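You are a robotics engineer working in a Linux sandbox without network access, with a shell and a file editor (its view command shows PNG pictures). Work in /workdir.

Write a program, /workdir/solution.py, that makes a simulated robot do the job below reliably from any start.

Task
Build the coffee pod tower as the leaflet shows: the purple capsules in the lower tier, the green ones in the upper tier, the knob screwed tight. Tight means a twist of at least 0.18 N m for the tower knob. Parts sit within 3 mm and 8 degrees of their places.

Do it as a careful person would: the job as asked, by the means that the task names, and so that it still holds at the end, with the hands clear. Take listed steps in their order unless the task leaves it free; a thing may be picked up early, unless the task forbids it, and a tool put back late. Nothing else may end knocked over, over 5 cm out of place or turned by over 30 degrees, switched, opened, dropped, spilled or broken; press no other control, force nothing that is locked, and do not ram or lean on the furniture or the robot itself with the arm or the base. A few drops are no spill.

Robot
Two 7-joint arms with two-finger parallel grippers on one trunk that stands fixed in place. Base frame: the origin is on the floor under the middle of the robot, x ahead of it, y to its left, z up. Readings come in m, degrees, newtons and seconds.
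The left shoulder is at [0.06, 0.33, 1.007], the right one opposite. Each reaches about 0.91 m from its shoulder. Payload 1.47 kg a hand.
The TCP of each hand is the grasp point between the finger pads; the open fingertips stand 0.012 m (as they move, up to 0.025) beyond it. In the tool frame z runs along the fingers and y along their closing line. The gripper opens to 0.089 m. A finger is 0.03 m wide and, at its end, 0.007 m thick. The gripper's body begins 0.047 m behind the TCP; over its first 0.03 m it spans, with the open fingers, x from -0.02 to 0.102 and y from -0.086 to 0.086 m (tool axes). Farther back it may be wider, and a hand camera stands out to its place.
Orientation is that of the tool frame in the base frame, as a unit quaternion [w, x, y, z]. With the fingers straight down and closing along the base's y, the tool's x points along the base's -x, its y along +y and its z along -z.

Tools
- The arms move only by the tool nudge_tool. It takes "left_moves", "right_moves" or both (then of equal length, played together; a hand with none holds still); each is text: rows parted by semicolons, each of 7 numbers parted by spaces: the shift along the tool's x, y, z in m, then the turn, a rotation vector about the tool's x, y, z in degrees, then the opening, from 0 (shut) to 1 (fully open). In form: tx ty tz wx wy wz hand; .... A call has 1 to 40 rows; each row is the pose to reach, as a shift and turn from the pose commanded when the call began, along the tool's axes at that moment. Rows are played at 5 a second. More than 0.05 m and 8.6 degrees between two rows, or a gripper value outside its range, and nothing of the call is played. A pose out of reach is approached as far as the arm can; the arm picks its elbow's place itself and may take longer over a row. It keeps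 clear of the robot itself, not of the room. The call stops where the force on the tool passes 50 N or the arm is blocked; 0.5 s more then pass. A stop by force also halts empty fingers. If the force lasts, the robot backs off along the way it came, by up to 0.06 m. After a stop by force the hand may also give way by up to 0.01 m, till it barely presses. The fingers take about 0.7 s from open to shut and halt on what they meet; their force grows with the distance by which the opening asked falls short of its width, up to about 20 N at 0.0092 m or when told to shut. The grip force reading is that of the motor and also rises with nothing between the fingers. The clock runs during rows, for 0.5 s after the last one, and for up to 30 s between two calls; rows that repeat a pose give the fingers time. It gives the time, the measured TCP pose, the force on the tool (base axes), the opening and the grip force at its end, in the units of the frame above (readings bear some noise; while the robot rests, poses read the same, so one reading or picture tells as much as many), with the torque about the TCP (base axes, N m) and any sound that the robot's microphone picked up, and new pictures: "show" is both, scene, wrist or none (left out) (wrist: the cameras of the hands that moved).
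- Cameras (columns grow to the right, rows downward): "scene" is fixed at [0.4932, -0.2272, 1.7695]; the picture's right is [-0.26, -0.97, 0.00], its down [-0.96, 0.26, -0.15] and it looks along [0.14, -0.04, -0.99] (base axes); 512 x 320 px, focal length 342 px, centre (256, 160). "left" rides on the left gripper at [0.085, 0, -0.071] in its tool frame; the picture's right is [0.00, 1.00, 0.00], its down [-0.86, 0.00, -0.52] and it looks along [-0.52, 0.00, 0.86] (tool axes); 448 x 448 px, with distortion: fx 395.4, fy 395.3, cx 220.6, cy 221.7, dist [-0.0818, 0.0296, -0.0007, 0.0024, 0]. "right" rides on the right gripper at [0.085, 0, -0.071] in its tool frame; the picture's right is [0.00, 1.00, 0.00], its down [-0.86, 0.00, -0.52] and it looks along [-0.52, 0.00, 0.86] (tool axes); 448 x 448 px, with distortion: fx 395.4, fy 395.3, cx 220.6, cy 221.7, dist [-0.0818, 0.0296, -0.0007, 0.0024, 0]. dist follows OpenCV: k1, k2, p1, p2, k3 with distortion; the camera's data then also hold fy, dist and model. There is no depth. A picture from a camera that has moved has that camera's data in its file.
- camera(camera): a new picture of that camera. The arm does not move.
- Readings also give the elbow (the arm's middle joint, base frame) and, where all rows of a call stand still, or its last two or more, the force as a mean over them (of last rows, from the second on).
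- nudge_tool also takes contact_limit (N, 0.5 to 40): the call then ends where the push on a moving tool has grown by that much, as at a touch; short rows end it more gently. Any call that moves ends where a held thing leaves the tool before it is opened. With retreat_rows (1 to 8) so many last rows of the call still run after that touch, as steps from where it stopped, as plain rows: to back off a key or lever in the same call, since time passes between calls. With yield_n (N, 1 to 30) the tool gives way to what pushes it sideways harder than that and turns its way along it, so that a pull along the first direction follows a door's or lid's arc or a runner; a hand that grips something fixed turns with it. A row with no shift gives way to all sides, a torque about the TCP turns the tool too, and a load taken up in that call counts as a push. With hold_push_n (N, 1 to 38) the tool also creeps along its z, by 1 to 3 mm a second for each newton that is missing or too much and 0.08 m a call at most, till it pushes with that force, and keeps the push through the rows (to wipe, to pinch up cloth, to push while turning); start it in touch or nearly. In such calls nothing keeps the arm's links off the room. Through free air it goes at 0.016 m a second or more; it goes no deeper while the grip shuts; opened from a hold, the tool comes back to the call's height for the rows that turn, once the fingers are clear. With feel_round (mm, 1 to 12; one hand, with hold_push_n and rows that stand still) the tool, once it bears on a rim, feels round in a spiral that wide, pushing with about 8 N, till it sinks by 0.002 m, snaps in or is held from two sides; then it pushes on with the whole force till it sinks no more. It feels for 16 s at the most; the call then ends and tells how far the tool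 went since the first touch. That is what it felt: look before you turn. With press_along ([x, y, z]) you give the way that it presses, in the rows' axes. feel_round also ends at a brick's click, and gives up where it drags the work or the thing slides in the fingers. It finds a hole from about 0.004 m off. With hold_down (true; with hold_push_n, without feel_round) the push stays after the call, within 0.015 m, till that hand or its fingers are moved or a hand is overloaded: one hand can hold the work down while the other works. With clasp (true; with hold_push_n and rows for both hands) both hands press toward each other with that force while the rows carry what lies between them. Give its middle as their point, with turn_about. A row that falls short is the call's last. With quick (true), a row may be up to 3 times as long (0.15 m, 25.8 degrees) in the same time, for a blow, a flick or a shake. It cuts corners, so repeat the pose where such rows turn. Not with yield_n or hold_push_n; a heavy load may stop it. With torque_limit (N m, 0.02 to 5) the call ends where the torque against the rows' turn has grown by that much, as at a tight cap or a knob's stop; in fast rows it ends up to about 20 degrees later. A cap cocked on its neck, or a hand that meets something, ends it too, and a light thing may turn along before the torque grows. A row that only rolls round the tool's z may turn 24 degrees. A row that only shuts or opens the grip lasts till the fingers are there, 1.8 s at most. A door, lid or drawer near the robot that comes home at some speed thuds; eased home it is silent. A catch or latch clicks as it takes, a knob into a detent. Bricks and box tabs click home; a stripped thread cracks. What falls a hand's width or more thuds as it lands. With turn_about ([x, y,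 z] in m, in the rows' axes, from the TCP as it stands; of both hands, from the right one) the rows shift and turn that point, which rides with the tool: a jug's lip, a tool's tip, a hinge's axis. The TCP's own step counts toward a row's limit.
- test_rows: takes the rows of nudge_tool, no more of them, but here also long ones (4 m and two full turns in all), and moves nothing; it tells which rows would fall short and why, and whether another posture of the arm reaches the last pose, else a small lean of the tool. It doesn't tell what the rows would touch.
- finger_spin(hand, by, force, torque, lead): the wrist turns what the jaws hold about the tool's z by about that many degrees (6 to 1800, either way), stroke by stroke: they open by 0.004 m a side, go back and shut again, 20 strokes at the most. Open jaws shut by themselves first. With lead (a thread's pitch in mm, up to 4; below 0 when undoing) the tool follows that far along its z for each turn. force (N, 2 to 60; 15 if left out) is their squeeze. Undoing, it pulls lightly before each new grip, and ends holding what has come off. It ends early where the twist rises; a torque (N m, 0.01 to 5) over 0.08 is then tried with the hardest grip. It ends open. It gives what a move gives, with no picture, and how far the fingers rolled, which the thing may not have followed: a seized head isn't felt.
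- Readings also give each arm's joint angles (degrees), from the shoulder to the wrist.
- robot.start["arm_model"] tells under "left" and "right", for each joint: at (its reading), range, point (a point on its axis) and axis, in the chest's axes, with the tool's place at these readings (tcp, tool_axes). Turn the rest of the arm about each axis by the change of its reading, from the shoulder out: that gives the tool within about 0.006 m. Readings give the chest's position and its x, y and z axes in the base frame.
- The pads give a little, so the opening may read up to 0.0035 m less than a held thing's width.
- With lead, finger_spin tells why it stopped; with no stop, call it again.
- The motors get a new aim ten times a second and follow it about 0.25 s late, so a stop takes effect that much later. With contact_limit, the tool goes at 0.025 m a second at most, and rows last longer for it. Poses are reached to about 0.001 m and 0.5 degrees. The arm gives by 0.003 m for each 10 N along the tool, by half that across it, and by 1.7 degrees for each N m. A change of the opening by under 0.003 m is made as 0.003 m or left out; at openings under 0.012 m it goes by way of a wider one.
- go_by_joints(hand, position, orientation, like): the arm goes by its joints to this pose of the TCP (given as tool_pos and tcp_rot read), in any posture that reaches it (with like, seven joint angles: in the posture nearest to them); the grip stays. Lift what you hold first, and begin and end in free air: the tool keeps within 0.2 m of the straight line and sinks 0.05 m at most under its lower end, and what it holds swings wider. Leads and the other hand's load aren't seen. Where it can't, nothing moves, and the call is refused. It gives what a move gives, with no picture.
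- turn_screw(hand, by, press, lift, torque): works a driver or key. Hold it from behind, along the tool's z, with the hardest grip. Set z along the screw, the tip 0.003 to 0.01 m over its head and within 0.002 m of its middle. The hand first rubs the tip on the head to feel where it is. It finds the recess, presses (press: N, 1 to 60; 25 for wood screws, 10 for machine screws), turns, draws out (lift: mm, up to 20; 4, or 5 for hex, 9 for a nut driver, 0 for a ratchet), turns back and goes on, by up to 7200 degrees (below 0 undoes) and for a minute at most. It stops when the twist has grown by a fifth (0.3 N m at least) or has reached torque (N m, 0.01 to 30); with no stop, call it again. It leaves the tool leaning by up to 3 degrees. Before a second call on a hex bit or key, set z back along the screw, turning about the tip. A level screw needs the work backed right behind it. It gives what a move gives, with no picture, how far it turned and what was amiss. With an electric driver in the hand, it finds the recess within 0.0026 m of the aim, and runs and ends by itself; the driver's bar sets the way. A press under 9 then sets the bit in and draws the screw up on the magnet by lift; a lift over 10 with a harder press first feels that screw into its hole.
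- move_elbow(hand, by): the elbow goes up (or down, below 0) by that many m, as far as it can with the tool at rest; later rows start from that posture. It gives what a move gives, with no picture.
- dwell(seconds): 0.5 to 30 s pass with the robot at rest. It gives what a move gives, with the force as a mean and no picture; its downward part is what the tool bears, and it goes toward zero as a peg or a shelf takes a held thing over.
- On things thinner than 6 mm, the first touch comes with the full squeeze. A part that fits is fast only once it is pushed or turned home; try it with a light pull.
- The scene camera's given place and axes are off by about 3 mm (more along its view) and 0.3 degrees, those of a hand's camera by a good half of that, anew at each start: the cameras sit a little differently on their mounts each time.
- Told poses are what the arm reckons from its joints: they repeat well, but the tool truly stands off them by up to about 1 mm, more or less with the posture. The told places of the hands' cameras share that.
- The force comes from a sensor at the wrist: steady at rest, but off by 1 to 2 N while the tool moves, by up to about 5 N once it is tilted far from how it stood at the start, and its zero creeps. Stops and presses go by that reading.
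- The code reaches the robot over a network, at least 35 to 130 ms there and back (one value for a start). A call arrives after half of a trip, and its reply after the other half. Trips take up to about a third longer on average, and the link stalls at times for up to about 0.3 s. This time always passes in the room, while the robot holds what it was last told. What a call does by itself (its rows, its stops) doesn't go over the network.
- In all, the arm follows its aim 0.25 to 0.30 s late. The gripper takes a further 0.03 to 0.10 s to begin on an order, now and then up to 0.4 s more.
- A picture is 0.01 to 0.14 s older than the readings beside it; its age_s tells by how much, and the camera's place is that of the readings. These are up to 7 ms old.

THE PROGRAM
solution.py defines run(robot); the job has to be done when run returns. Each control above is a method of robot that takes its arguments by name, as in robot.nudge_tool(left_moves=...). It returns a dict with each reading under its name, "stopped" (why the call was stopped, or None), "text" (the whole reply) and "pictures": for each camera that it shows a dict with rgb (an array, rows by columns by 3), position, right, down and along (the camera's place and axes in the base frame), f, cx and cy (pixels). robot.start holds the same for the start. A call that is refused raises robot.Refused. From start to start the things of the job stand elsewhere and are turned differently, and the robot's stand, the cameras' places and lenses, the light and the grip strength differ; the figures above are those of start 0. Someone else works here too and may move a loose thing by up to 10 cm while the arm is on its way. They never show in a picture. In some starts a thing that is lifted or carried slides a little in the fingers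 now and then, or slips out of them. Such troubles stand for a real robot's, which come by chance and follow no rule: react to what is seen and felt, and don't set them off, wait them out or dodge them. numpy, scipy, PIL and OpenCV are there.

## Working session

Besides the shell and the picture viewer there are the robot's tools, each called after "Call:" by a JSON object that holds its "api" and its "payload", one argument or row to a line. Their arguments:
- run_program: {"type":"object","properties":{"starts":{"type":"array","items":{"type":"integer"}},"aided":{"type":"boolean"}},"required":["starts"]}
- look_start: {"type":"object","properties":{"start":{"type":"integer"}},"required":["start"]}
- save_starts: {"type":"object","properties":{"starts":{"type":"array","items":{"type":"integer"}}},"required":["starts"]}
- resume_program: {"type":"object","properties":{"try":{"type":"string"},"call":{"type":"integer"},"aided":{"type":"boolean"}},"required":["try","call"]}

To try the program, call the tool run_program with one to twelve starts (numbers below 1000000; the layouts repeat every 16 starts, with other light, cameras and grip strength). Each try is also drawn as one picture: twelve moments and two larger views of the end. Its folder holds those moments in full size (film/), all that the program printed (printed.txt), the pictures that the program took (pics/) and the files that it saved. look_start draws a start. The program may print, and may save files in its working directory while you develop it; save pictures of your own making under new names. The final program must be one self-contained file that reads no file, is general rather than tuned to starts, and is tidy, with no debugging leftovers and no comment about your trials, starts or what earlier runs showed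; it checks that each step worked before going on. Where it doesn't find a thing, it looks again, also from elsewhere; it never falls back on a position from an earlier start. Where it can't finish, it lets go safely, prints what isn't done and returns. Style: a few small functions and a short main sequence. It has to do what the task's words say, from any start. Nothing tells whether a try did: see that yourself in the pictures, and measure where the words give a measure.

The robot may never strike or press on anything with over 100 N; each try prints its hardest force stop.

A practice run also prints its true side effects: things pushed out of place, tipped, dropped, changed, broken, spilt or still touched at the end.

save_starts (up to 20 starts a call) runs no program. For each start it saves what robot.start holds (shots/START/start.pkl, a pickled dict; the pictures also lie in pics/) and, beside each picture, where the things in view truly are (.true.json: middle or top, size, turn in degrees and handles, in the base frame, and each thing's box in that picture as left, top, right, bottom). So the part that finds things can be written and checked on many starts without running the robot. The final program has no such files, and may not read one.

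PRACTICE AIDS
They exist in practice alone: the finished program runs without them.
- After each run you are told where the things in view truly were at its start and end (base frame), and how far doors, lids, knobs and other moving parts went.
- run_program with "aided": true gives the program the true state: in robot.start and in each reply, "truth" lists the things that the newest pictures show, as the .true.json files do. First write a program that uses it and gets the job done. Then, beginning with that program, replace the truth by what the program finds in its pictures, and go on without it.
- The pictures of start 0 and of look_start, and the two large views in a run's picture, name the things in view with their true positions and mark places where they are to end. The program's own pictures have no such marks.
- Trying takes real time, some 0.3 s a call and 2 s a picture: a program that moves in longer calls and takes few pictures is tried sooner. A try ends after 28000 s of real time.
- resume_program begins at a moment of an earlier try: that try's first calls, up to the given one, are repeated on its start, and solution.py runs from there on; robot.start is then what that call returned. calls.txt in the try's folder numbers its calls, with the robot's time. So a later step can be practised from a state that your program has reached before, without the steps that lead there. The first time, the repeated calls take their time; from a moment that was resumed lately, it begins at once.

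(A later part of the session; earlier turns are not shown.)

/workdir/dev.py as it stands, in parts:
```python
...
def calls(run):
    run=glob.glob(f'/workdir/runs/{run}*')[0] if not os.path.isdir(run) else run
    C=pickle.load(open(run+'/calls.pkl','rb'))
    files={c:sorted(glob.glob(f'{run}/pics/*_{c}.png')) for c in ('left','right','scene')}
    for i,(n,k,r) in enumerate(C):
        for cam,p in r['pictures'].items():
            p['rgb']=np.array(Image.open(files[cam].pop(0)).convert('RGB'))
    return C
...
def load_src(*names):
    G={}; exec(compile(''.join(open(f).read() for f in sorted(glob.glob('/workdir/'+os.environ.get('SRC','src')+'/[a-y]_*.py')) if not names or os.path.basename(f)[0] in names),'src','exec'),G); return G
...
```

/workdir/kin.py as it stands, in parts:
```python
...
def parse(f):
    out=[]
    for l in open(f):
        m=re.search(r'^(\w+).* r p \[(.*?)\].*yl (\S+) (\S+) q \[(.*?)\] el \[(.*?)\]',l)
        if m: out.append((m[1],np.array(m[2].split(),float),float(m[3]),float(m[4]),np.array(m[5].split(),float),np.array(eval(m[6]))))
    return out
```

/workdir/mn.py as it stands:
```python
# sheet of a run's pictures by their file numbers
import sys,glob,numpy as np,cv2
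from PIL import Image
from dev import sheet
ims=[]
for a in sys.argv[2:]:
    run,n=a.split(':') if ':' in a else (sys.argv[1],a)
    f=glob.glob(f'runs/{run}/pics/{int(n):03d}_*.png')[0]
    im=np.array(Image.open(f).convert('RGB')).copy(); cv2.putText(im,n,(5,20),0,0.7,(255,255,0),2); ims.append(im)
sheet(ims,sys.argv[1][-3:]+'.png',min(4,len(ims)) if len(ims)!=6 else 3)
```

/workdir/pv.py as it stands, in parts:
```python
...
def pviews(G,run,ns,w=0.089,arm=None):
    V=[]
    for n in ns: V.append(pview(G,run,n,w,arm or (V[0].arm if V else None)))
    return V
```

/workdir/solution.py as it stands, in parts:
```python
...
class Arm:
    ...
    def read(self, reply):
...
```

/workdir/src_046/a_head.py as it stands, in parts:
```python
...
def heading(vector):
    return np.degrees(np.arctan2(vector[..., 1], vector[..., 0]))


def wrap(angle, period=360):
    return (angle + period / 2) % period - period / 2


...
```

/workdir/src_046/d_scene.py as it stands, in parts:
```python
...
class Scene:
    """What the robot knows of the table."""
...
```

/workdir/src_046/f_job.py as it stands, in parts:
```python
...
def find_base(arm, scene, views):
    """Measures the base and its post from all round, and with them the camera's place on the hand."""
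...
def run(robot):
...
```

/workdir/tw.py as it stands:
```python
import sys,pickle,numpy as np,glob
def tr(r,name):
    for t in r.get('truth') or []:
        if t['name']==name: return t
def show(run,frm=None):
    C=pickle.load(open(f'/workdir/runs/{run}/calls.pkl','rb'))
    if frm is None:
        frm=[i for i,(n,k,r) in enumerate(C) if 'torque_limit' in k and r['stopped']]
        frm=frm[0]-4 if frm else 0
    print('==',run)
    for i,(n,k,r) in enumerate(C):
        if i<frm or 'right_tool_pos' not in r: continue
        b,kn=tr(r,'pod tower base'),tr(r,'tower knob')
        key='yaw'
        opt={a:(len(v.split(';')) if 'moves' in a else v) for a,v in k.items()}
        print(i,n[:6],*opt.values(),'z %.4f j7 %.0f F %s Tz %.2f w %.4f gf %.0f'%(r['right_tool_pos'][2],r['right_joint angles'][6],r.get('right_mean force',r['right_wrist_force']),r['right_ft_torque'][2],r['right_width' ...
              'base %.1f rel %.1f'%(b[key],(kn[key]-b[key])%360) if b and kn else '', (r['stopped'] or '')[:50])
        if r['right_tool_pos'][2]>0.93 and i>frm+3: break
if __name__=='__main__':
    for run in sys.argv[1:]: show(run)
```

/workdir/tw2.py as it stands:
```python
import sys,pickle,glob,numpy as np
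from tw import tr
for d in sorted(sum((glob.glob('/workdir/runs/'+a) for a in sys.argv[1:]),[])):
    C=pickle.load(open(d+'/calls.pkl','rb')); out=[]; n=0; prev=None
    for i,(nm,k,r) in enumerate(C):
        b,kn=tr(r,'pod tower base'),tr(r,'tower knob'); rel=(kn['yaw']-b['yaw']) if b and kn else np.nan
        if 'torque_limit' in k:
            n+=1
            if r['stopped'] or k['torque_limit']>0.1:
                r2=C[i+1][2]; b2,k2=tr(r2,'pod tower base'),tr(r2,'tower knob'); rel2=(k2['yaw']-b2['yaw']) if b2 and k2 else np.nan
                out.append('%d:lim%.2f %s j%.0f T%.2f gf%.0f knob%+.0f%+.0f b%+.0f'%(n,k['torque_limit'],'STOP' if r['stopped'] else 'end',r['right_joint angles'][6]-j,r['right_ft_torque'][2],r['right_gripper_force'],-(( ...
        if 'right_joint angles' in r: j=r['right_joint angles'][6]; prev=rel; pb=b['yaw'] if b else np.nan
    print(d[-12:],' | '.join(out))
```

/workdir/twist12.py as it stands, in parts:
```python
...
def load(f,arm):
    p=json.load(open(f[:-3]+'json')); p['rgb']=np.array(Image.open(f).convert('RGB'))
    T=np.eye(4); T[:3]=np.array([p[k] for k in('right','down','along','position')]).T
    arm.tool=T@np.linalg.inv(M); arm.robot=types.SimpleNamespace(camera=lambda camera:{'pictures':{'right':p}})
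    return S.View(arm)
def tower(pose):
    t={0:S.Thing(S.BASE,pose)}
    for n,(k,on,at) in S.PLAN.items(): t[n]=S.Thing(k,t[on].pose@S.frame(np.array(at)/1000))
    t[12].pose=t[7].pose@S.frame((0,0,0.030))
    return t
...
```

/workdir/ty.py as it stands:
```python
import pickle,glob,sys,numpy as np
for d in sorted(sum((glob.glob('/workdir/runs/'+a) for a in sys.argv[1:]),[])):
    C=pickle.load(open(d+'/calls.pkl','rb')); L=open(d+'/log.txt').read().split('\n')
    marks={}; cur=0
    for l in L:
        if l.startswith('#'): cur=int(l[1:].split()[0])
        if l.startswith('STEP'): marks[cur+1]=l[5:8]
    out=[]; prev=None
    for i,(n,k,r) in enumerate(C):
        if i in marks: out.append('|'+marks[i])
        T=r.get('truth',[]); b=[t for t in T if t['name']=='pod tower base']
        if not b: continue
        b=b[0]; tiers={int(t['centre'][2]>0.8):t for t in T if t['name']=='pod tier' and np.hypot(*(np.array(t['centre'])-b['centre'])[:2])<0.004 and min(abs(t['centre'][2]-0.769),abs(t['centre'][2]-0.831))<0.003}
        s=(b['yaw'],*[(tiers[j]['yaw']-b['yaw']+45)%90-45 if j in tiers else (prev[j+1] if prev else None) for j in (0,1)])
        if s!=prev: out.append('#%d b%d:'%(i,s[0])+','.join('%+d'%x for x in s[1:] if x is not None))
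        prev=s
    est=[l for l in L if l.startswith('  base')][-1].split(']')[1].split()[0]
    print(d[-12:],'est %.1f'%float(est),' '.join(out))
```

```bash
cd /workdir && diff <(sed -n '/^def stroke/,/^# ---/p' solution.py) <(sed -n '/^def stroke/,/^# ---/p' runs/037_start410/solution.py); timeout 500 python3 tw2.py '037_*' '033_*' '031_*' 2>&1 | cut -c1-330
```

```text
13a14
>     log("STEP screw")
031_start112 
031_start113 9:lim0.08 STOP j84 T-0.10 gf23 knob-104+0 b+6 | 10:lim0.32 STOP j6 T-0.12 gf23 knob-3+0 b+0
031_start114 9:lim0.08 STOP j77 T-0.06 gf24 knob-85+0 b+2 | 10:lim0.32 STOP j27 T-0.11 gf24 knob-25+0 b-1
031_start115 9:lim0.08 STOP j84 T0.04 gf28 knob-87+0 b-1 | 10:lim0.32 STOP j20 T-0.21 gf28 knob-19+0 b-2
031_start117 1:lim0.08 STOP j119 T0.00 gf28 knob-132+0 b+0 | 2:lim0.32 end j35 T0.02 gf28 knob-40+0 b+0 | 6:lim0.08 STOP j186 T0.00 gf29 knob-211+0 b+0 | 7:lim0.32 end j35 T0.04 gf28 knob-40+0 b+0 | 11:lim0.08 STOP j141 T-0.07 gf28 knob-162+0 b+1 | 12:lim0.32 STOP j24 T-0.21 gf28 knob-19+0 b-1
031_start118 9:lim0.08 STOP j91 T0.00 gf28 knob-88+0 b-1 | 10:lim0.32 STOP j25 T-0.09 gf28 knob-17+0 b-1
031_start119 9:lim0.08 STOP j80 T-0.02 gf28 knob-88+0 b+0 | 10:lim0.32 STOP j30 T-0.24 gf28 knob-20+0 b+0
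031_start120 9:lim0.08 STOP j82 T-0.06 gf28 knob-90+1 b-1 | 10:lim0.32 STOP j15 T-0.15 gf28 knob-17+0 b+0
031_start122 9:lim0.08 STOP j70 T-0.10 gf28 knob-86+1 b+2 | 10:lim0.32 STOP j25 T-0.15 gf28 knob-21+0 b-2
031_start123 9:lim0.08 STOP j74 T-0.04 gf28 knob-81+0 b+0 | 10:lim0.32 STOP j25 T-0.15 gf28 knob-24+0 b-3
031_start126 9:lim0.08 STOP j99 T0.00 gf28 knob-106+0 b+0 | 10:lim0.32 STOP j18 T-0.19 gf28 knob-15+1 b+0
031_start135 9:lim0.08 STOP j86 T-0.06 gf28 knob-91+0 b-3 | 10:lim0.32 STOP j21 T-0.17 gf28 knob-18+0 b-1
033_start200 9:lim0.08 STOP j79 T-0.08 gf28 knob+nan+nan b+nan | 10:lim0.32 STOP j17 T-0.17 gf28 knob+nan+nan b+nan
033_start201 9:lim0.08 STOP j85 T-0.08 gf28 knob+nan+nan b+nan | 10:lim0.32 STOP j21 T-0.09 gf28 knob+nan+nan b+nan
033_start202 9:lim0.08 STOP j74 T-0.05 gf26 knob+nan+nan b+nan | 10:lim0.32 STOP j24 T-0.18 gf27 knob+nan+nan b+nan
033_start203 9:lim0.08 STOP j80 T-0.08 gf28 knob+nan+nan b+nan | 10:lim0.32 STOP j22 T-0.19 gf29 knob+nan+nan b+nan
033_start204 9:lim0.08 STOP j77 T-0.10 gf25 knob+nan+nan b+nan | 10:lim0.32 STOP j27 T-0.18 gf25 knob+nan+nan b+nan
033_start205 9:lim0.08 STOP j78 T-0.02 gf28 knob+nan+nan b+nan | 10:lim0.32 STOP j21 T-0.12 gf28 knob+nan+nan b+nan
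033_start206 9:lim0.08 STOP j87 T-0.04 gf27 knob+nan+nan b+nan | 10:lim0.32 STOP j17 T-0.19 gf28 knob+nan+nan b+nan
033_start207 9:lim0.08 STOP j87 T-0.04 gf22 knob+nan+nan b+nan | 10:lim0.32 STOP j17 T-0.12 gf23 knob+nan+nan b+nan
033_start208 9:lim0.08 STOP j86 T-0.07 gf28 knob+nan+nan b+nan | 10:lim0.32 STOP j26 T-0.24 gf28 knob+nan+nan b+nan
033_start212 9:lim0.08 STOP j102 T-0.05 gf24 knob+nan+nan b+nan | 10:lim0.32 STOP j28 T-0.13 gf25 knob+nan+nan b+nan
033_start213 9:lim0.08 STOP j78 T-0.10 gf21 knob+nan+nan b+nan | 10:lim0.32 STOP j31 T-0.13 gf20 knob+nan+nan b+nan
033_start214 9:lim0.08 STOP j81 T-0.01 gf28 knob+nan+nan b+nan | 10:lim0.32 STOP j22 T-0.07 gf28 knob+nan+nan b+nan
037_start400 9:lim0.08 STOP j85 T0.01 gf28 knob+nan+nan b+nan | 10:lim0.32 STOP j27 T-0.18 gf27 knob+nan+nan b+nan
037_start401 3:lim0.08 STOP j188 T-0.02 gf28 knob+nan+nan b+nan | 4:lim0.32 end j37 T0.04 gf28 knob+nan+nan b+nan | 10:lim0.08 STOP j79 T-0.03 gf28 knob+nan+nan b+nan | 11:lim0.32 STOP j19 T-0.14 gf28 knob+nan+nan b+nan | 12:lim0.08 STOP j4 T0.01 gf28 knob+nan+nan b+nan | 13:lim0.32 STOP j6 T-0.11 gf28 knob+nan+nan b+nan
037_start402 9:lim0.08 STOP j82 T-0.06 gf20 knob+nan+nan b+nan | 10:lim0.32 end j34 T0.16 gf20 knob+nan+nan b+nan | 11:lim0.08 STOP j0 T-0.03 gf20 knob+nan+nan b+nan | 12:lim0.32 STOP j13 T-0.11 gf19 knob+nan+nan b+nan
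037_start403 9:lim0.08 STOP j84 T0.00 gf28 knob+nan+nan b+nan | 10:lim0.32 STOP j19 T-0.14 gf28 knob+nan+nan b+nan
037_start404 9:lim0.08 STOP j82 T-0.04 gf28 knob+nan+nan b+nan | 10:lim0.32 STOP j26 T-0.10 gf28 knob+nan+nan b+nan
037_start405 9:lim0.08 STOP j81 T-0.08 gf24 knob+nan+nan b+nan | 10:lim0.32 STOP j16 T-0.17 gf24 knob+nan+nan b+nan
037_start406 9:lim0.08 STOP j85 T-0.06 gf24 knob+nan+nan b+nan | 10:lim0.32 STOP j20 T-0.11 gf24 knob+nan+nan b+nan
037_start407 9:lim0.08 STOP j89 T-0.03 gf28 knob+nan+nan b+nan | 10:lim0.32 STOP j21 T-0.04 gf27 knob+nan+nan b+nan
037_start408 9:lim0.08 STOP j73 T-0.06 gf27 knob+nan+nan b+nan | 10:lim0.32 STOP j35 T-0.15 gf28 knob+nan+nan b+nan
037_start409 9:lim0.08 STOP j85 T-0.05 gf28 knob+nan+nan b+nan | 10:lim0.32 STOP j32 T-0.14 gf28 knob+nan+nan b+nan
037_start410 9:lim0.08 STOP j87 T-0.07 gf28 knob+nan+nan b+nan | 10:lim0.32 STOP j15 T-0.06 gf28 knob+nan+nan b+nan
037_start411 9:lim0.08 STOP j81 T-0.05 gf28 knob+nan+nan b+nan | 10:lim0.32 STOP j15 T-0.13 gf28 knob+nan+nan b+nan
```

```bash
cd /workdir && timeout 200 python3 ty.py '031_*' 2>&1 | cut -c1-260; python3 mn.py 046_start608 72 75 94 96 233 239 249 252 257 265 373 386
```

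```text
031_start112 est 3.3 #0 b-94: #29 b-95:
031_start113 est -5.2 #0 b175: |tie #50 b175:-1 |pur |pur |pur |pur |spa |tie #149 b175:-1,-1 |gre |gre #182 b175:-1,+0 |gre |gre |kno |scr #299 b174:+0,+1 #307 b180:-1,+0
031_start114 est 1.6 #0 b92: |tie #47 b92:+0 |pur |pur #80 b92:-1 |pur |pur |spa |tie #142 b92:-1,+0 |gre |gre #172 b92:-1,+1 |gre #190 b92:-1,+0 |gre |kno |scr #293 b91:+0,+0 #317 b93:-1,+0 #321 b92:-1,+0
031_start115 est 3.7 #0 b-87: |tie #47 b-87:+1 |pur |pur |pur |pur |spa #129 b-88:+1 |tie #146 b-88:+1,+0 |gre |gre |gre #194 b-88:+1,+1 |gre #211 b-88:+1,+0 |kno |scr #295 b-88:+0,+0 #307 b-89:+1,+0 #311 b-91:+0,+0
031_start117 est 77.1 #0 b-103: |tie |tie #129 b-103:+0 |pur |pur |pur |pur |spa |tie #263 b-103:+0,+0 |gre |gre |gre |gre |gre |kno |scr #452 b-103:-1,+0 #464 b-104:+0,+1 #476 b-103:+0,+0 #480 b-104:+0,+0
031_start118 est -1.5 #0 b-92: |tie #50 b-92:+0 |pur |pur |pur |pur |spa |tie #201 b-92:+0,-1 |gre |gre #233 b-92:+0,+0 |gre |gre #263 b-92:+0,+1 |kno |scr #349 b-93:-1,+0 #353 b-94:+0,+1
031_start119 est -3.6 #0 b86: |tie #50 b86:+1 #51 b86:+0 |pur |pur |pur |pur |spa |tie #158 b86:+0,-1 #159 b86:+0,+0 |gre |gre |gre |gre |kno |scr #320 b85:+1,+0
031_start120 est 21.6 #0 b110: |tie #54 b110:+2 |pur |pur |pur |pur |spa |tie #152 b110:+2,+2 |gre #167 b110:+2,+1 |gre |gre #198 b110:+2,+2 #199 b110:+2,+1 |gre |kno |scr #304 b109:+2,+2 #308 b109:+2,+1
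031_start122 est 9.8 #0 b9: |tie #50 b7:+0 |pur |pur |pur #100 b7:+1 |pur |spa |tie #152 b7:+1,+1 |gre |gre |gre |gre |kno #300 b8:+0,+0 |scr #318 b7:+1,+1 #326 b7:+0,+1 #334 b8:+0,+0 #338 b7:+1,+1 #346 b9:+1,+1 #350 b7:+1,+1
031_start123 est 58.9 #0 b-122: |tie #53 b-122:+1 |pur |pur |pur |pur |spa #136 b-121:+1 |tie #157 b-121:+1,+2 |gre |gre |gre #207 b-121:+1,+1 |gre |kno |scr #279 b-122:+2,+2 #300 b-122:+1,+1 #316 b-125:+1,+1
031_start126 est 51.6 #0 b141: |tie #48 b141:+1 |pur |pur |pur |pur |spa |tie #139 b141:+1,+0 |gre #154 b141:+1,+1 |gre |gre |gre |kno #258 b141:+0,+1 |scr #326 b141:+0,+0
031_start135 est -4.3 #0 b86: |tie #49 b86:+0 |pur |pur |pur |pur |spa |tie #152 b86:+0,+0 |gre |gre |gre |gre |kno |scr #325 b83:+0,+0 #329 b82:+0,+0
```

View /workdir/v/608.png

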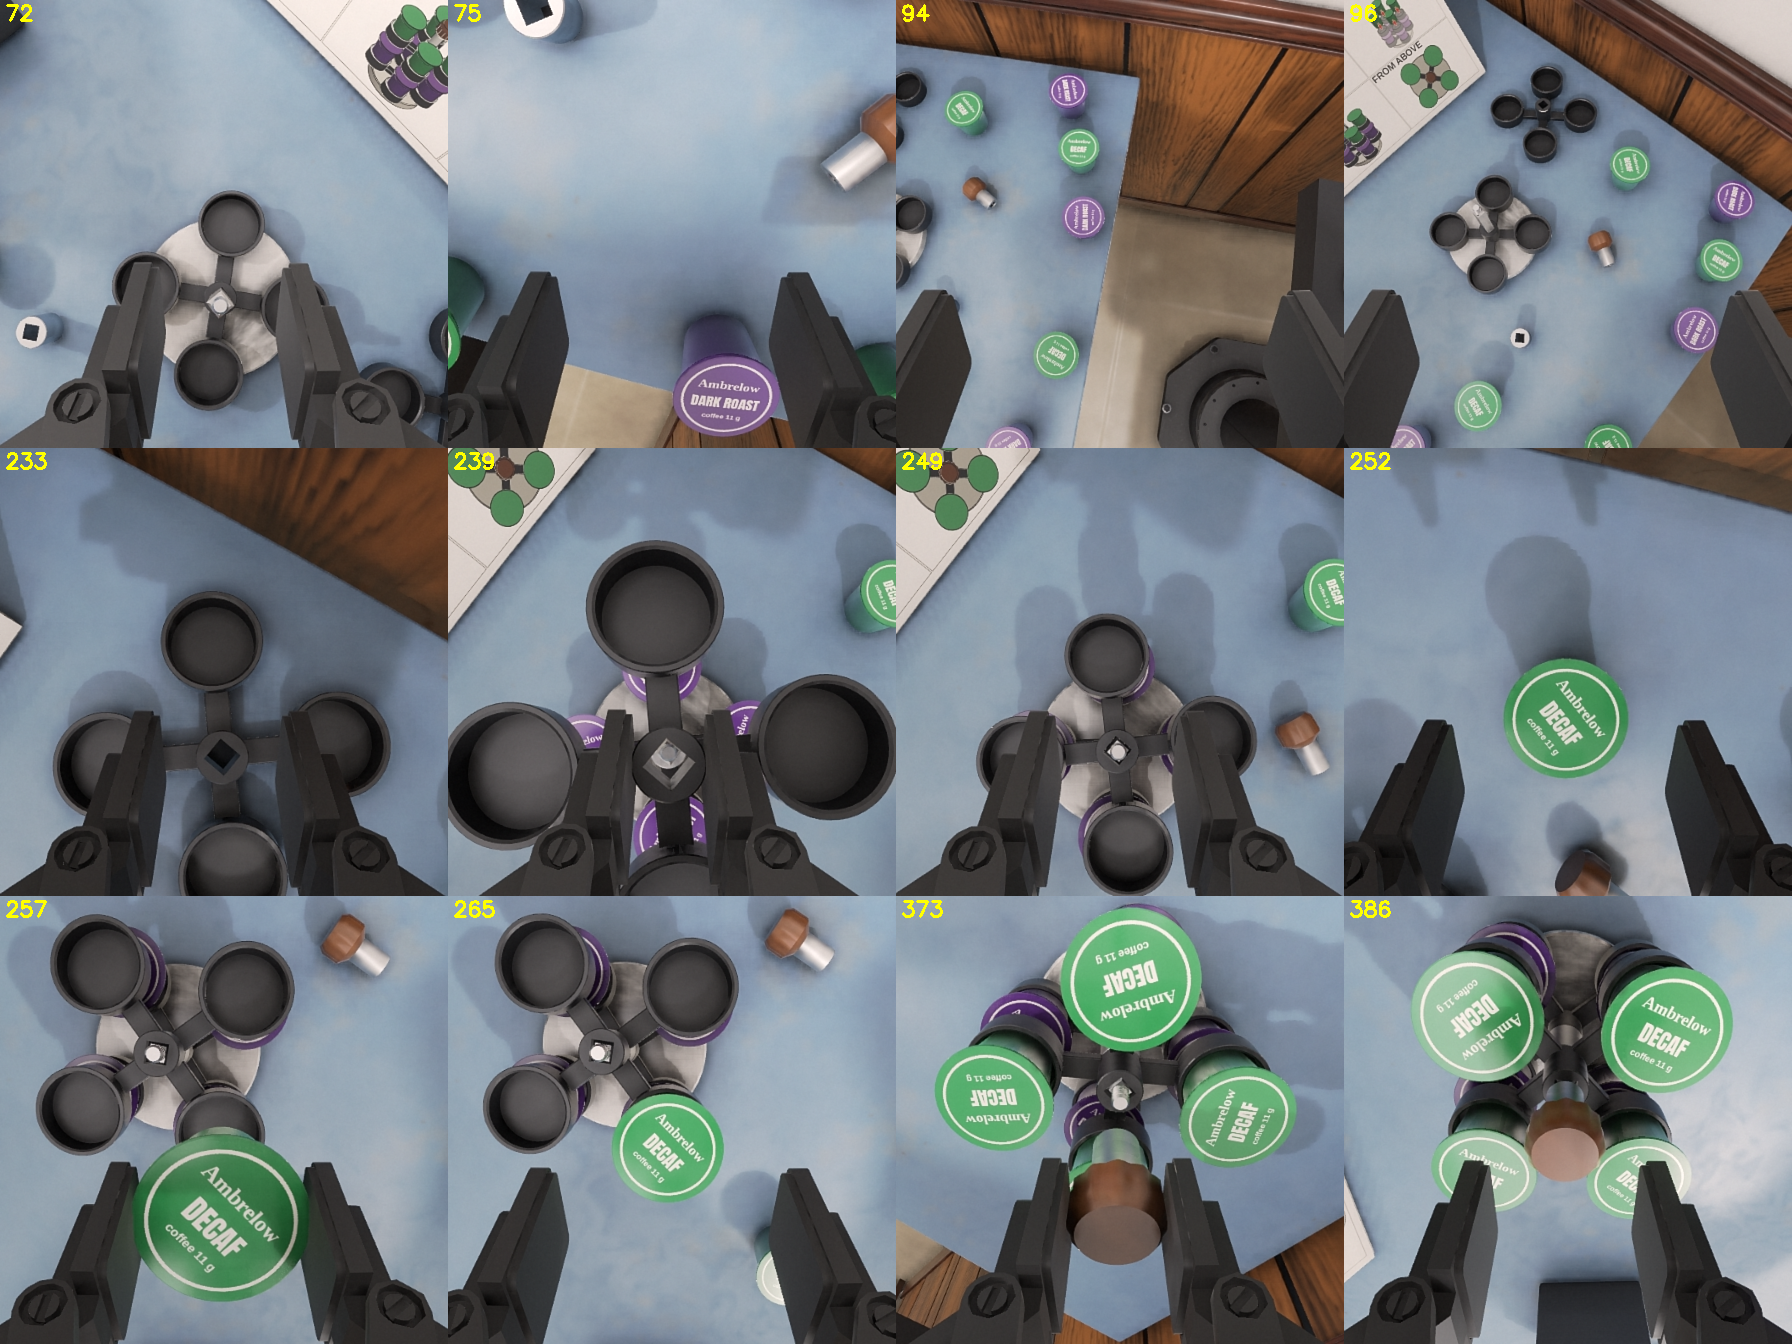

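```bash
cd /workdir && python3 - <<'E'
import glob,json,numpy as np
d='runs/046_start608'
L=[l.split() for l in open(d+'/calls.txt') if l[0].isdigit()]
L=[(int(l[0]),float(l[1]),l[3]) for l in L]
cams=[i for i,l in enumerate(L) if l[2]=='camera']
fs=sorted([f for f in glob.glob(d+'/pics/*_right.png') if '000_' not in f],key=lambda f:int(f.split('/')[-1].split('_')[0]))
print(len(cams),len(fs))
prev=0
for c,f in zip(cams,fs):
    n=int(f.split('/')[-1].split('_')[0]); p=json.load(open(f[:-3]+'json'))
    if n in (53,60,72,229,233,239,249,212,218):
        print(n,'call',L[c][0],'yaw of right %.1f'%np.degrees(np.arctan2(p['right'][1],p['right'][0])),' '.join(('e' if L[i][2]=='move_elbow' else '%.1f'%(L[i][1]-L[i-1][1])) for i in range(prev+1,c)))
    prev=c
E
sed -n '/^class Scene/,/^def above/p' solution.py | grep -n -A14 "def seats"
```

```text
65 65
53 call 43 yaw of right -40.3 e 3.7 1.5
60 call 49 yaw of right -42.9 e 1.1 3.2 1.1 3.2
72 call 58 yaw of right -42.8 1.3 2.3 2.4 8.9 2.9 1.1 0.8 1.5
212 call 182 yaw of right -143.8 3.3 e 1.5
218 call 187 yaw of right 172.7 1.7 3.2 1.1 3.3
229 call 197 yaw of right 171.9 e 1.1 1.8 3.1 8.1 0.9 1.1 1.6 2.1
233 call 201 yaw of right -149.1 5.1 e 1.5
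239 call 206 yaw of right -147.4 2.3 3.3 1.0 3.2
249 call 215 yaw of right -148.1 1.5 2.2 2.4 20.5 0.8 1.5 0.9 1.2
51:    def seats(self, number):
52-        """The poses that a part may take on the tower."""
53-        kind, carrier, place = PLAN[number]
54-        seat = self.tower[carrier].pose @ frame(np.array(place) / 1000)
55-        if kind in (TIER, SPACER):
56-            seat[:3, :3] = self.tower[0].pose[:3, :3]
57-            return seat @ YAWS[::9]
58-        return seat @ YAWS
59-
60-    def finished(self):
61-        """The scene as it will be when the tower is complete."""
62-        future = copy(self)
63-        for number in self.missing:
64-            future.tower = {**future.tower, number: Thing(PLAN[number][0], future.seats(number)[0])}
65-        return future
```

```bash
cd /workdir && time OMP_NUM_THREADS=1 timeout 560 python3 twist12.py '042_*' '037_*' '033_*' 2>&1 | cut -c1-100
```

```text
033_start200 at 0.610 -0.200 support up 0.39 low 0.34 twist -0.6
033_start201 at 0.643 -0.183 support up 0.53 low 0.46 twist +0.3
033_start202 at 0.526 -0.211 support up 0.37 low 0.36 twist -1.0
033_start203 at 0.624 -0.208 support up 0.51 low 0.36 twist -0.4
033_start204 at 0.564 -0.244 support up 0.56 low 0.42 twist -0.7
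033_start205 at 0.605 -0.150 support up 0.55 low 0.41 twist +0.1
033_start206 at 0.650 -0.267 support up 0.47 low 0.39 twist -0.2
033_start207 at 0.679 -0.181 support up 0.22 low 0.30 twist -3.7
033_start208 at 0.720 -0.283 support up 0.47 low 0.40 twist +0.7
033_start212 at 0.690 -0.181 support up 0.49 low 0.37 twist +0.6
033_start213 at 0.543 -0.203 support up 0.38 low 0.34 twist +0.4
033_start214 at 0.721 -0.188 support up 0.27 low 0.31 twist +0.5
037_start400 at 0.715 -0.282 support up 0.26 low 0.31 twist +0.4
037_start401 at 0.652 -0.234 support up 0.26 low 0.27 twist -0.3
037_start402 at 0.553 -0.210 support up 0.54 low 0.36 twist +0.1
037_start403 at 0.702 -0.193 support up 0.51 low 0.39 twist +0.0
037_start404 at 0.694 -0.181 support up 0.48 low 0.39 twist +0.3
037_start405 at 0.543 -0.203 support up 0.58 low 0.43 twist -0.7
037_start406 at 0.722 -0.187 support up 0.44 low 0.37 twist -0.2
037_start407 at 0.628 -0.295 support up 0.44 low 0.31 twist -3.5
037_start408 at 0.612 -0.200 support up 0.25 low 0.28 twist +0.1
037_start409 at 0.643 -0.184 support up 0.51 low 0.34 twist -0.1
037_start410 at 0.526 -0.211 support up 0.54 low 0.36 twist +0.8
037_start411 at 0.622 -0.208 support up 0.61 low 0.42 twist -0.1
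042_start500 at 0.691 -0.182 support up 0.49 low 0.39 twist +0.1
042_start501 at 0.542 -0.202 support up 0.52 low 0.38 twist -0.6
042_start502 at 0.735 -0.181 support up 0.14 low 0.16 twist +4.2
042_start503 at 0.627 -0.294 support up 0.51 low 0.40 twist -0.3
042_start504 at 0.616 -0.199 support up 0.32 low 0.33 twist -0.3
042_start505 at 0.642 -0.182 support up 0.39 low 0.34 twist +3.9
042_start506 at 0.528 -0.211 support up 0.46 low 0.37 twist +0.0
042_start507 at 0.623 -0.207 support up 0.43 low 0.39 twist +0.7
042_start508 at 0.561 -0.245 support up 0.45 low 0.35 twist +3.2
042_start509 at 0.609 -0.148 support up 0.26 low 0.31 twist +1.1
042_start510 at 0.653 -0.266 support up 0.23 low 0.33 twist +3.8
042_start511 at 0.687 -0.175 support up 0.55 low 0.43 twist +0.8
real	3m45.166s
user	7m20.015s
sys	0m0.312s
```

```bash
cd /workdir && python3 - <<'E'
import json,glob
for s in (0,16,32,48):
    for f in glob.glob(f'shots/{s}/pics/*scene*.true.json')+glob.glob(f'shots/{s}/*scene*.true.json'):
        T=json.load(open(f)); T=T if isinstance(T,list) else T.get('things',T)
        print(s,[t for t in T if 'base' in t['name']])
E
ls shots | tr '\n' ' '
```

```text
0 [{'name': 'pod tower base', 'centre': [0.72, -0.282, 0.799], 'size': [0.116, 0.116, 0.117], 'yaw': -94.0, 'tilt': 0, 'foot_top_z': [0.74, 0.857], 'box': [235, 116, 273, 154]}]
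0 1 10 11 12 13 14 15 2 3 4 5 6 7 8 9 
```

```bash
cd /workdir && cat pv.py; echo ------; cat by6.py; echo ------; cat by5.py | head -40; grep -n "MOUNT_SPREAD\b.*=\|^NEAR\|^FAR\|^VIEWPOINTS" solution.py
```

```text
# views from a run's saved pictures alone
from dev import *
import json
def pview(G,run,n,w=0.089,arm=None):
    f=glob.glob(f'/workdir/runs/{run}/pics/{n:03d}_*.png')[0]; side='left' if 'left' in f else 'right'
    p=json.load(open(f[:-3]+'json')); p['rgb']=np.array(Image.open(f).convert('RGB'))
    cam=np.eye(4); cam[:3]=np.array([p[k] for k in('right','down','along','position')]).T
    p0=START['pictures'][side]; c0=np.eye(4); c0[:3]=np.array([p0[k] for k in('right','down','along','position')]).T
    A0=G['Arm'](types.SimpleNamespace(start=START),side)
    tool=cam@np.linalg.inv(c0)@A0.tool
    A=types.SimpleNamespace(robot=types.SimpleNamespace(camera=lambda camera:{'pictures':{side:p}}),side=side,tool=tool,width=w,mount=np.eye(4))
    v=G['View'](A)
    if arm is not None: v.arm=arm
    return v
def pviews(G,run,ns,w=0.089,arm=None):
    V=[]
    for n in ns: V.append(pview(G,run,n,w,arm or (V[0].arm if V else None)))
    return V
------
from by4 import *
Z=(0,)*6
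for r in (3,4,5):
    test('all mount, 8x%d'%r,joint(model(),reaches=(r,)*8))
    test('close, 8x%d'%r,joint(model(),True,(0.001,0.001,0,0,0,10),Z,reaches=(r,)*8))
    test('close mount, 8x%d'%r,joint(model(),True,(0.001,0.001,0,0,0,10),reaches=(r,)*8))
    test('post free, 8x%d'%r,joint(model(disc=False),True,(0.001,0.001,0.002,1,1,10),Z,reaches=(r,)*8))
------
from by4 import *
import by4
Z=(0,)*6
for k in (8,16):
    test('all, %d rounds of 2'%k,joint(model(),reaches=(2,)*k))
    test('close mount, %d rounds of 2'%k,joint(model(),True,(0.001,0.001,0,0,0,10),reaches=(2,)*k))
    test('close mount, %d rounds of 3'%k,joint(model(),True,(0.001,0.001,0,0,0,10),reaches=(3,)*k))
def ridge(V,p,turns=np.arange(-4,4.01,0.25),zs=np.linspace(0.025,0.10,60),mode=0,d=1.0):
    score=np.zeros(len(turns))
    for v in V[6:]:
        corners=np.array([(x,y,z) for x in(-.005,.005) for y in(-.005,.005) for z in zs]).reshape(4,-1,3)
        near=np.linalg.norm(g.moved(p,corners[:,0])-v.camera[:3,3],axis=1).argmin()
        loc=g.moved(np.linalg.inv(p),v.camera[None,:3,3])[0]; a=np.degrees(np.arctan2(loc[1],loc[0]))%90
        if not 14<a<76: continue
        px=v.project(g.moved(p@g.frame(turn=turns[:,None]*g.UP),corners[near])).astype(np.float32)
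        f=lambda s: cv2.remap(v.rgb,px+np.float32([s,0]),None,cv2.INTER_CUBIC)
        gr=(f(d)-f(-d)).sum(-1)
        s=np.abs(cv2.blur(gr,(15,1))).mean(1) if mode==0 else np.abs(gr.mean(1))
        score+=s
    return g.heading(p[:3,0])+turns[score.argmax()]
def both(V,p):
    p=g.fit(V[6:],[g.Thing(model(),p)],p,(0.001,0.001,0,0,0,10),(2,)*8,g.MOUNT_SPREAD)[0].pose
    return ridge(V,p)
by4.VERB=True
test('ridge',ridge); test('ridge1',lambda V,p:ridge(V,p,mode=1)); test('refit+ridge',both)
244:NEAR, FAR = (10, 7, 5, 3, 3), (24, 24, 16, 16, 10, 7, 5, 3, 3)  # how many pixels off a fit looks for edges, round by round
832:VIEWPOINTS = np.array([(0.42, -0.25, 1.1, -70, 40), (0.58, -0.25, 1.1, -40, 45), (0.62, -0.15, 1.1, 0, 40),
835:MOUNT_SPREAD = (0.002, 0.002, 0.002, 0.2, 0.2, 0.2)
```

```bash
cd /workdir && cat > by7.py <<'E'
from pv import *
import sys
from multiprocessing import Pool
G=load_src(); G['log']=lambda *a:None; g=types.SimpleNamespace(**G)
def one(run):
    s=int(run.split('start')[1])%16
    T=json.load(open(glob.glob(f'shots/{s}/pics/*scene*.true.json')[0])); T=T if isinstance(T,list) else T.get('things',T)
    b=[t for t in T if 'base' in t['name']]
    ns=sorted(int(os.path.basename(f).split('_')[0]) for f in glob.glob(f'runs/{run}/pics/*_right.png'))[1:11]
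    V=pviews(G,run,ns); arm=V[0].arm; sc=g.Scene(); G['look_round']=lambda *a:V[6:]
    try: g.find_base(arm,sc,V[:6])
    except G['Failed'] as e: return f'{run} {e}'
    p=sc.tower[0].pose
    if not b: return f'{run} est {g.heading(p[:3,0])%90:.1f} no truth'
    return f"{run} yaw error {g.wrap(g.heading(p[:3,0])-b[0]['yaw'],90):+.1f}  place error {np.round((p[:2,3]-b[0]['centre'][:2])*1000,1)}"
if __name__=='__main__':
    runs=sorted(os.path.basename(d) for a in sys.argv[1:] for d in glob.glob('runs/'+a))
    with Pool(2) as P:
        for l in P.imap(one,runs): print(l,flush=True)
E
time OMP_NUM_THREADS=1 timeout 560 python3 by7.py '046_*' '042_*'
```

```text
042_start500 yaw error -0.9  place error [-0.3 -1.3]
042_start501 yaw error -0.1  place error [0.5 0.1]
042_start502 yaw error +0.8  place error [-0.7  0.7]
042_start503 yaw error +1.3  place error [ 0.8 -0.5]
042_start504 yaw error -0.2  place error [0.5 0.2]
042_start505 yaw error +1.3  place error [-0.3  1. ]
042_start506 yaw error +0.1  place error [-1.4 -0.9]
042_start507 yaw error -0.1  place error [0.8 0. ]
042_start508 yaw error -0.3  place error [-1.7  1.2]
042_start509 yaw error +0.7  place error [-0.7 -0.4]
042_start510 yaw error +0.5  place error [0.1 1.3]
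042_start511 yaw error -0.5  place error [0.7 0.8]
046_start604 yaw error +0.4  place error [-0.8 -1.5]
046_start605 yaw error +0.5  place error [0.6 0.2]
046_start606 yaw error +0.5  place error [0.2 0.3]
046_start607 yaw error -1.2  place error [0.4 0.4]
046_start608 yaw error +1.0  place error [0.4 1. ]
046_start609 yaw error +0.2  place error [-1.1 -0.3]
046_start610 yaw error -0.3  place error [-0.4  0.4]
046_start611 yaw error +0.9  place error [-0.2  1.5]
046_start612 yaw error +0.7  place error [ 0.1 -1.1]
046_start613 yaw error -0.3  place error [ 0.4 -0.9]
046_start614 yaw error +1.3  place error [0.5 1. ]
046_start615 yaw error -0.5  place error [0.1 0.8]
real	0m7.249s
user	0m13.759s
sys	0m0.138s
```

```bash
cd /workdir && cmp solution.py runs/046_start615/solution.py && echo "identical to the tested file"; grep -nE "open\(|pickle|truth|log\(|imwrite|\.save\(" solution.py; python3 -c "import ast;ast.parse(open('solution.py').read());print('parses')"
```

```text
identical to the tested file
288:        red, green, blue = np.log(self.rgb + 25).transpose(2, 0, 1)
parses
```

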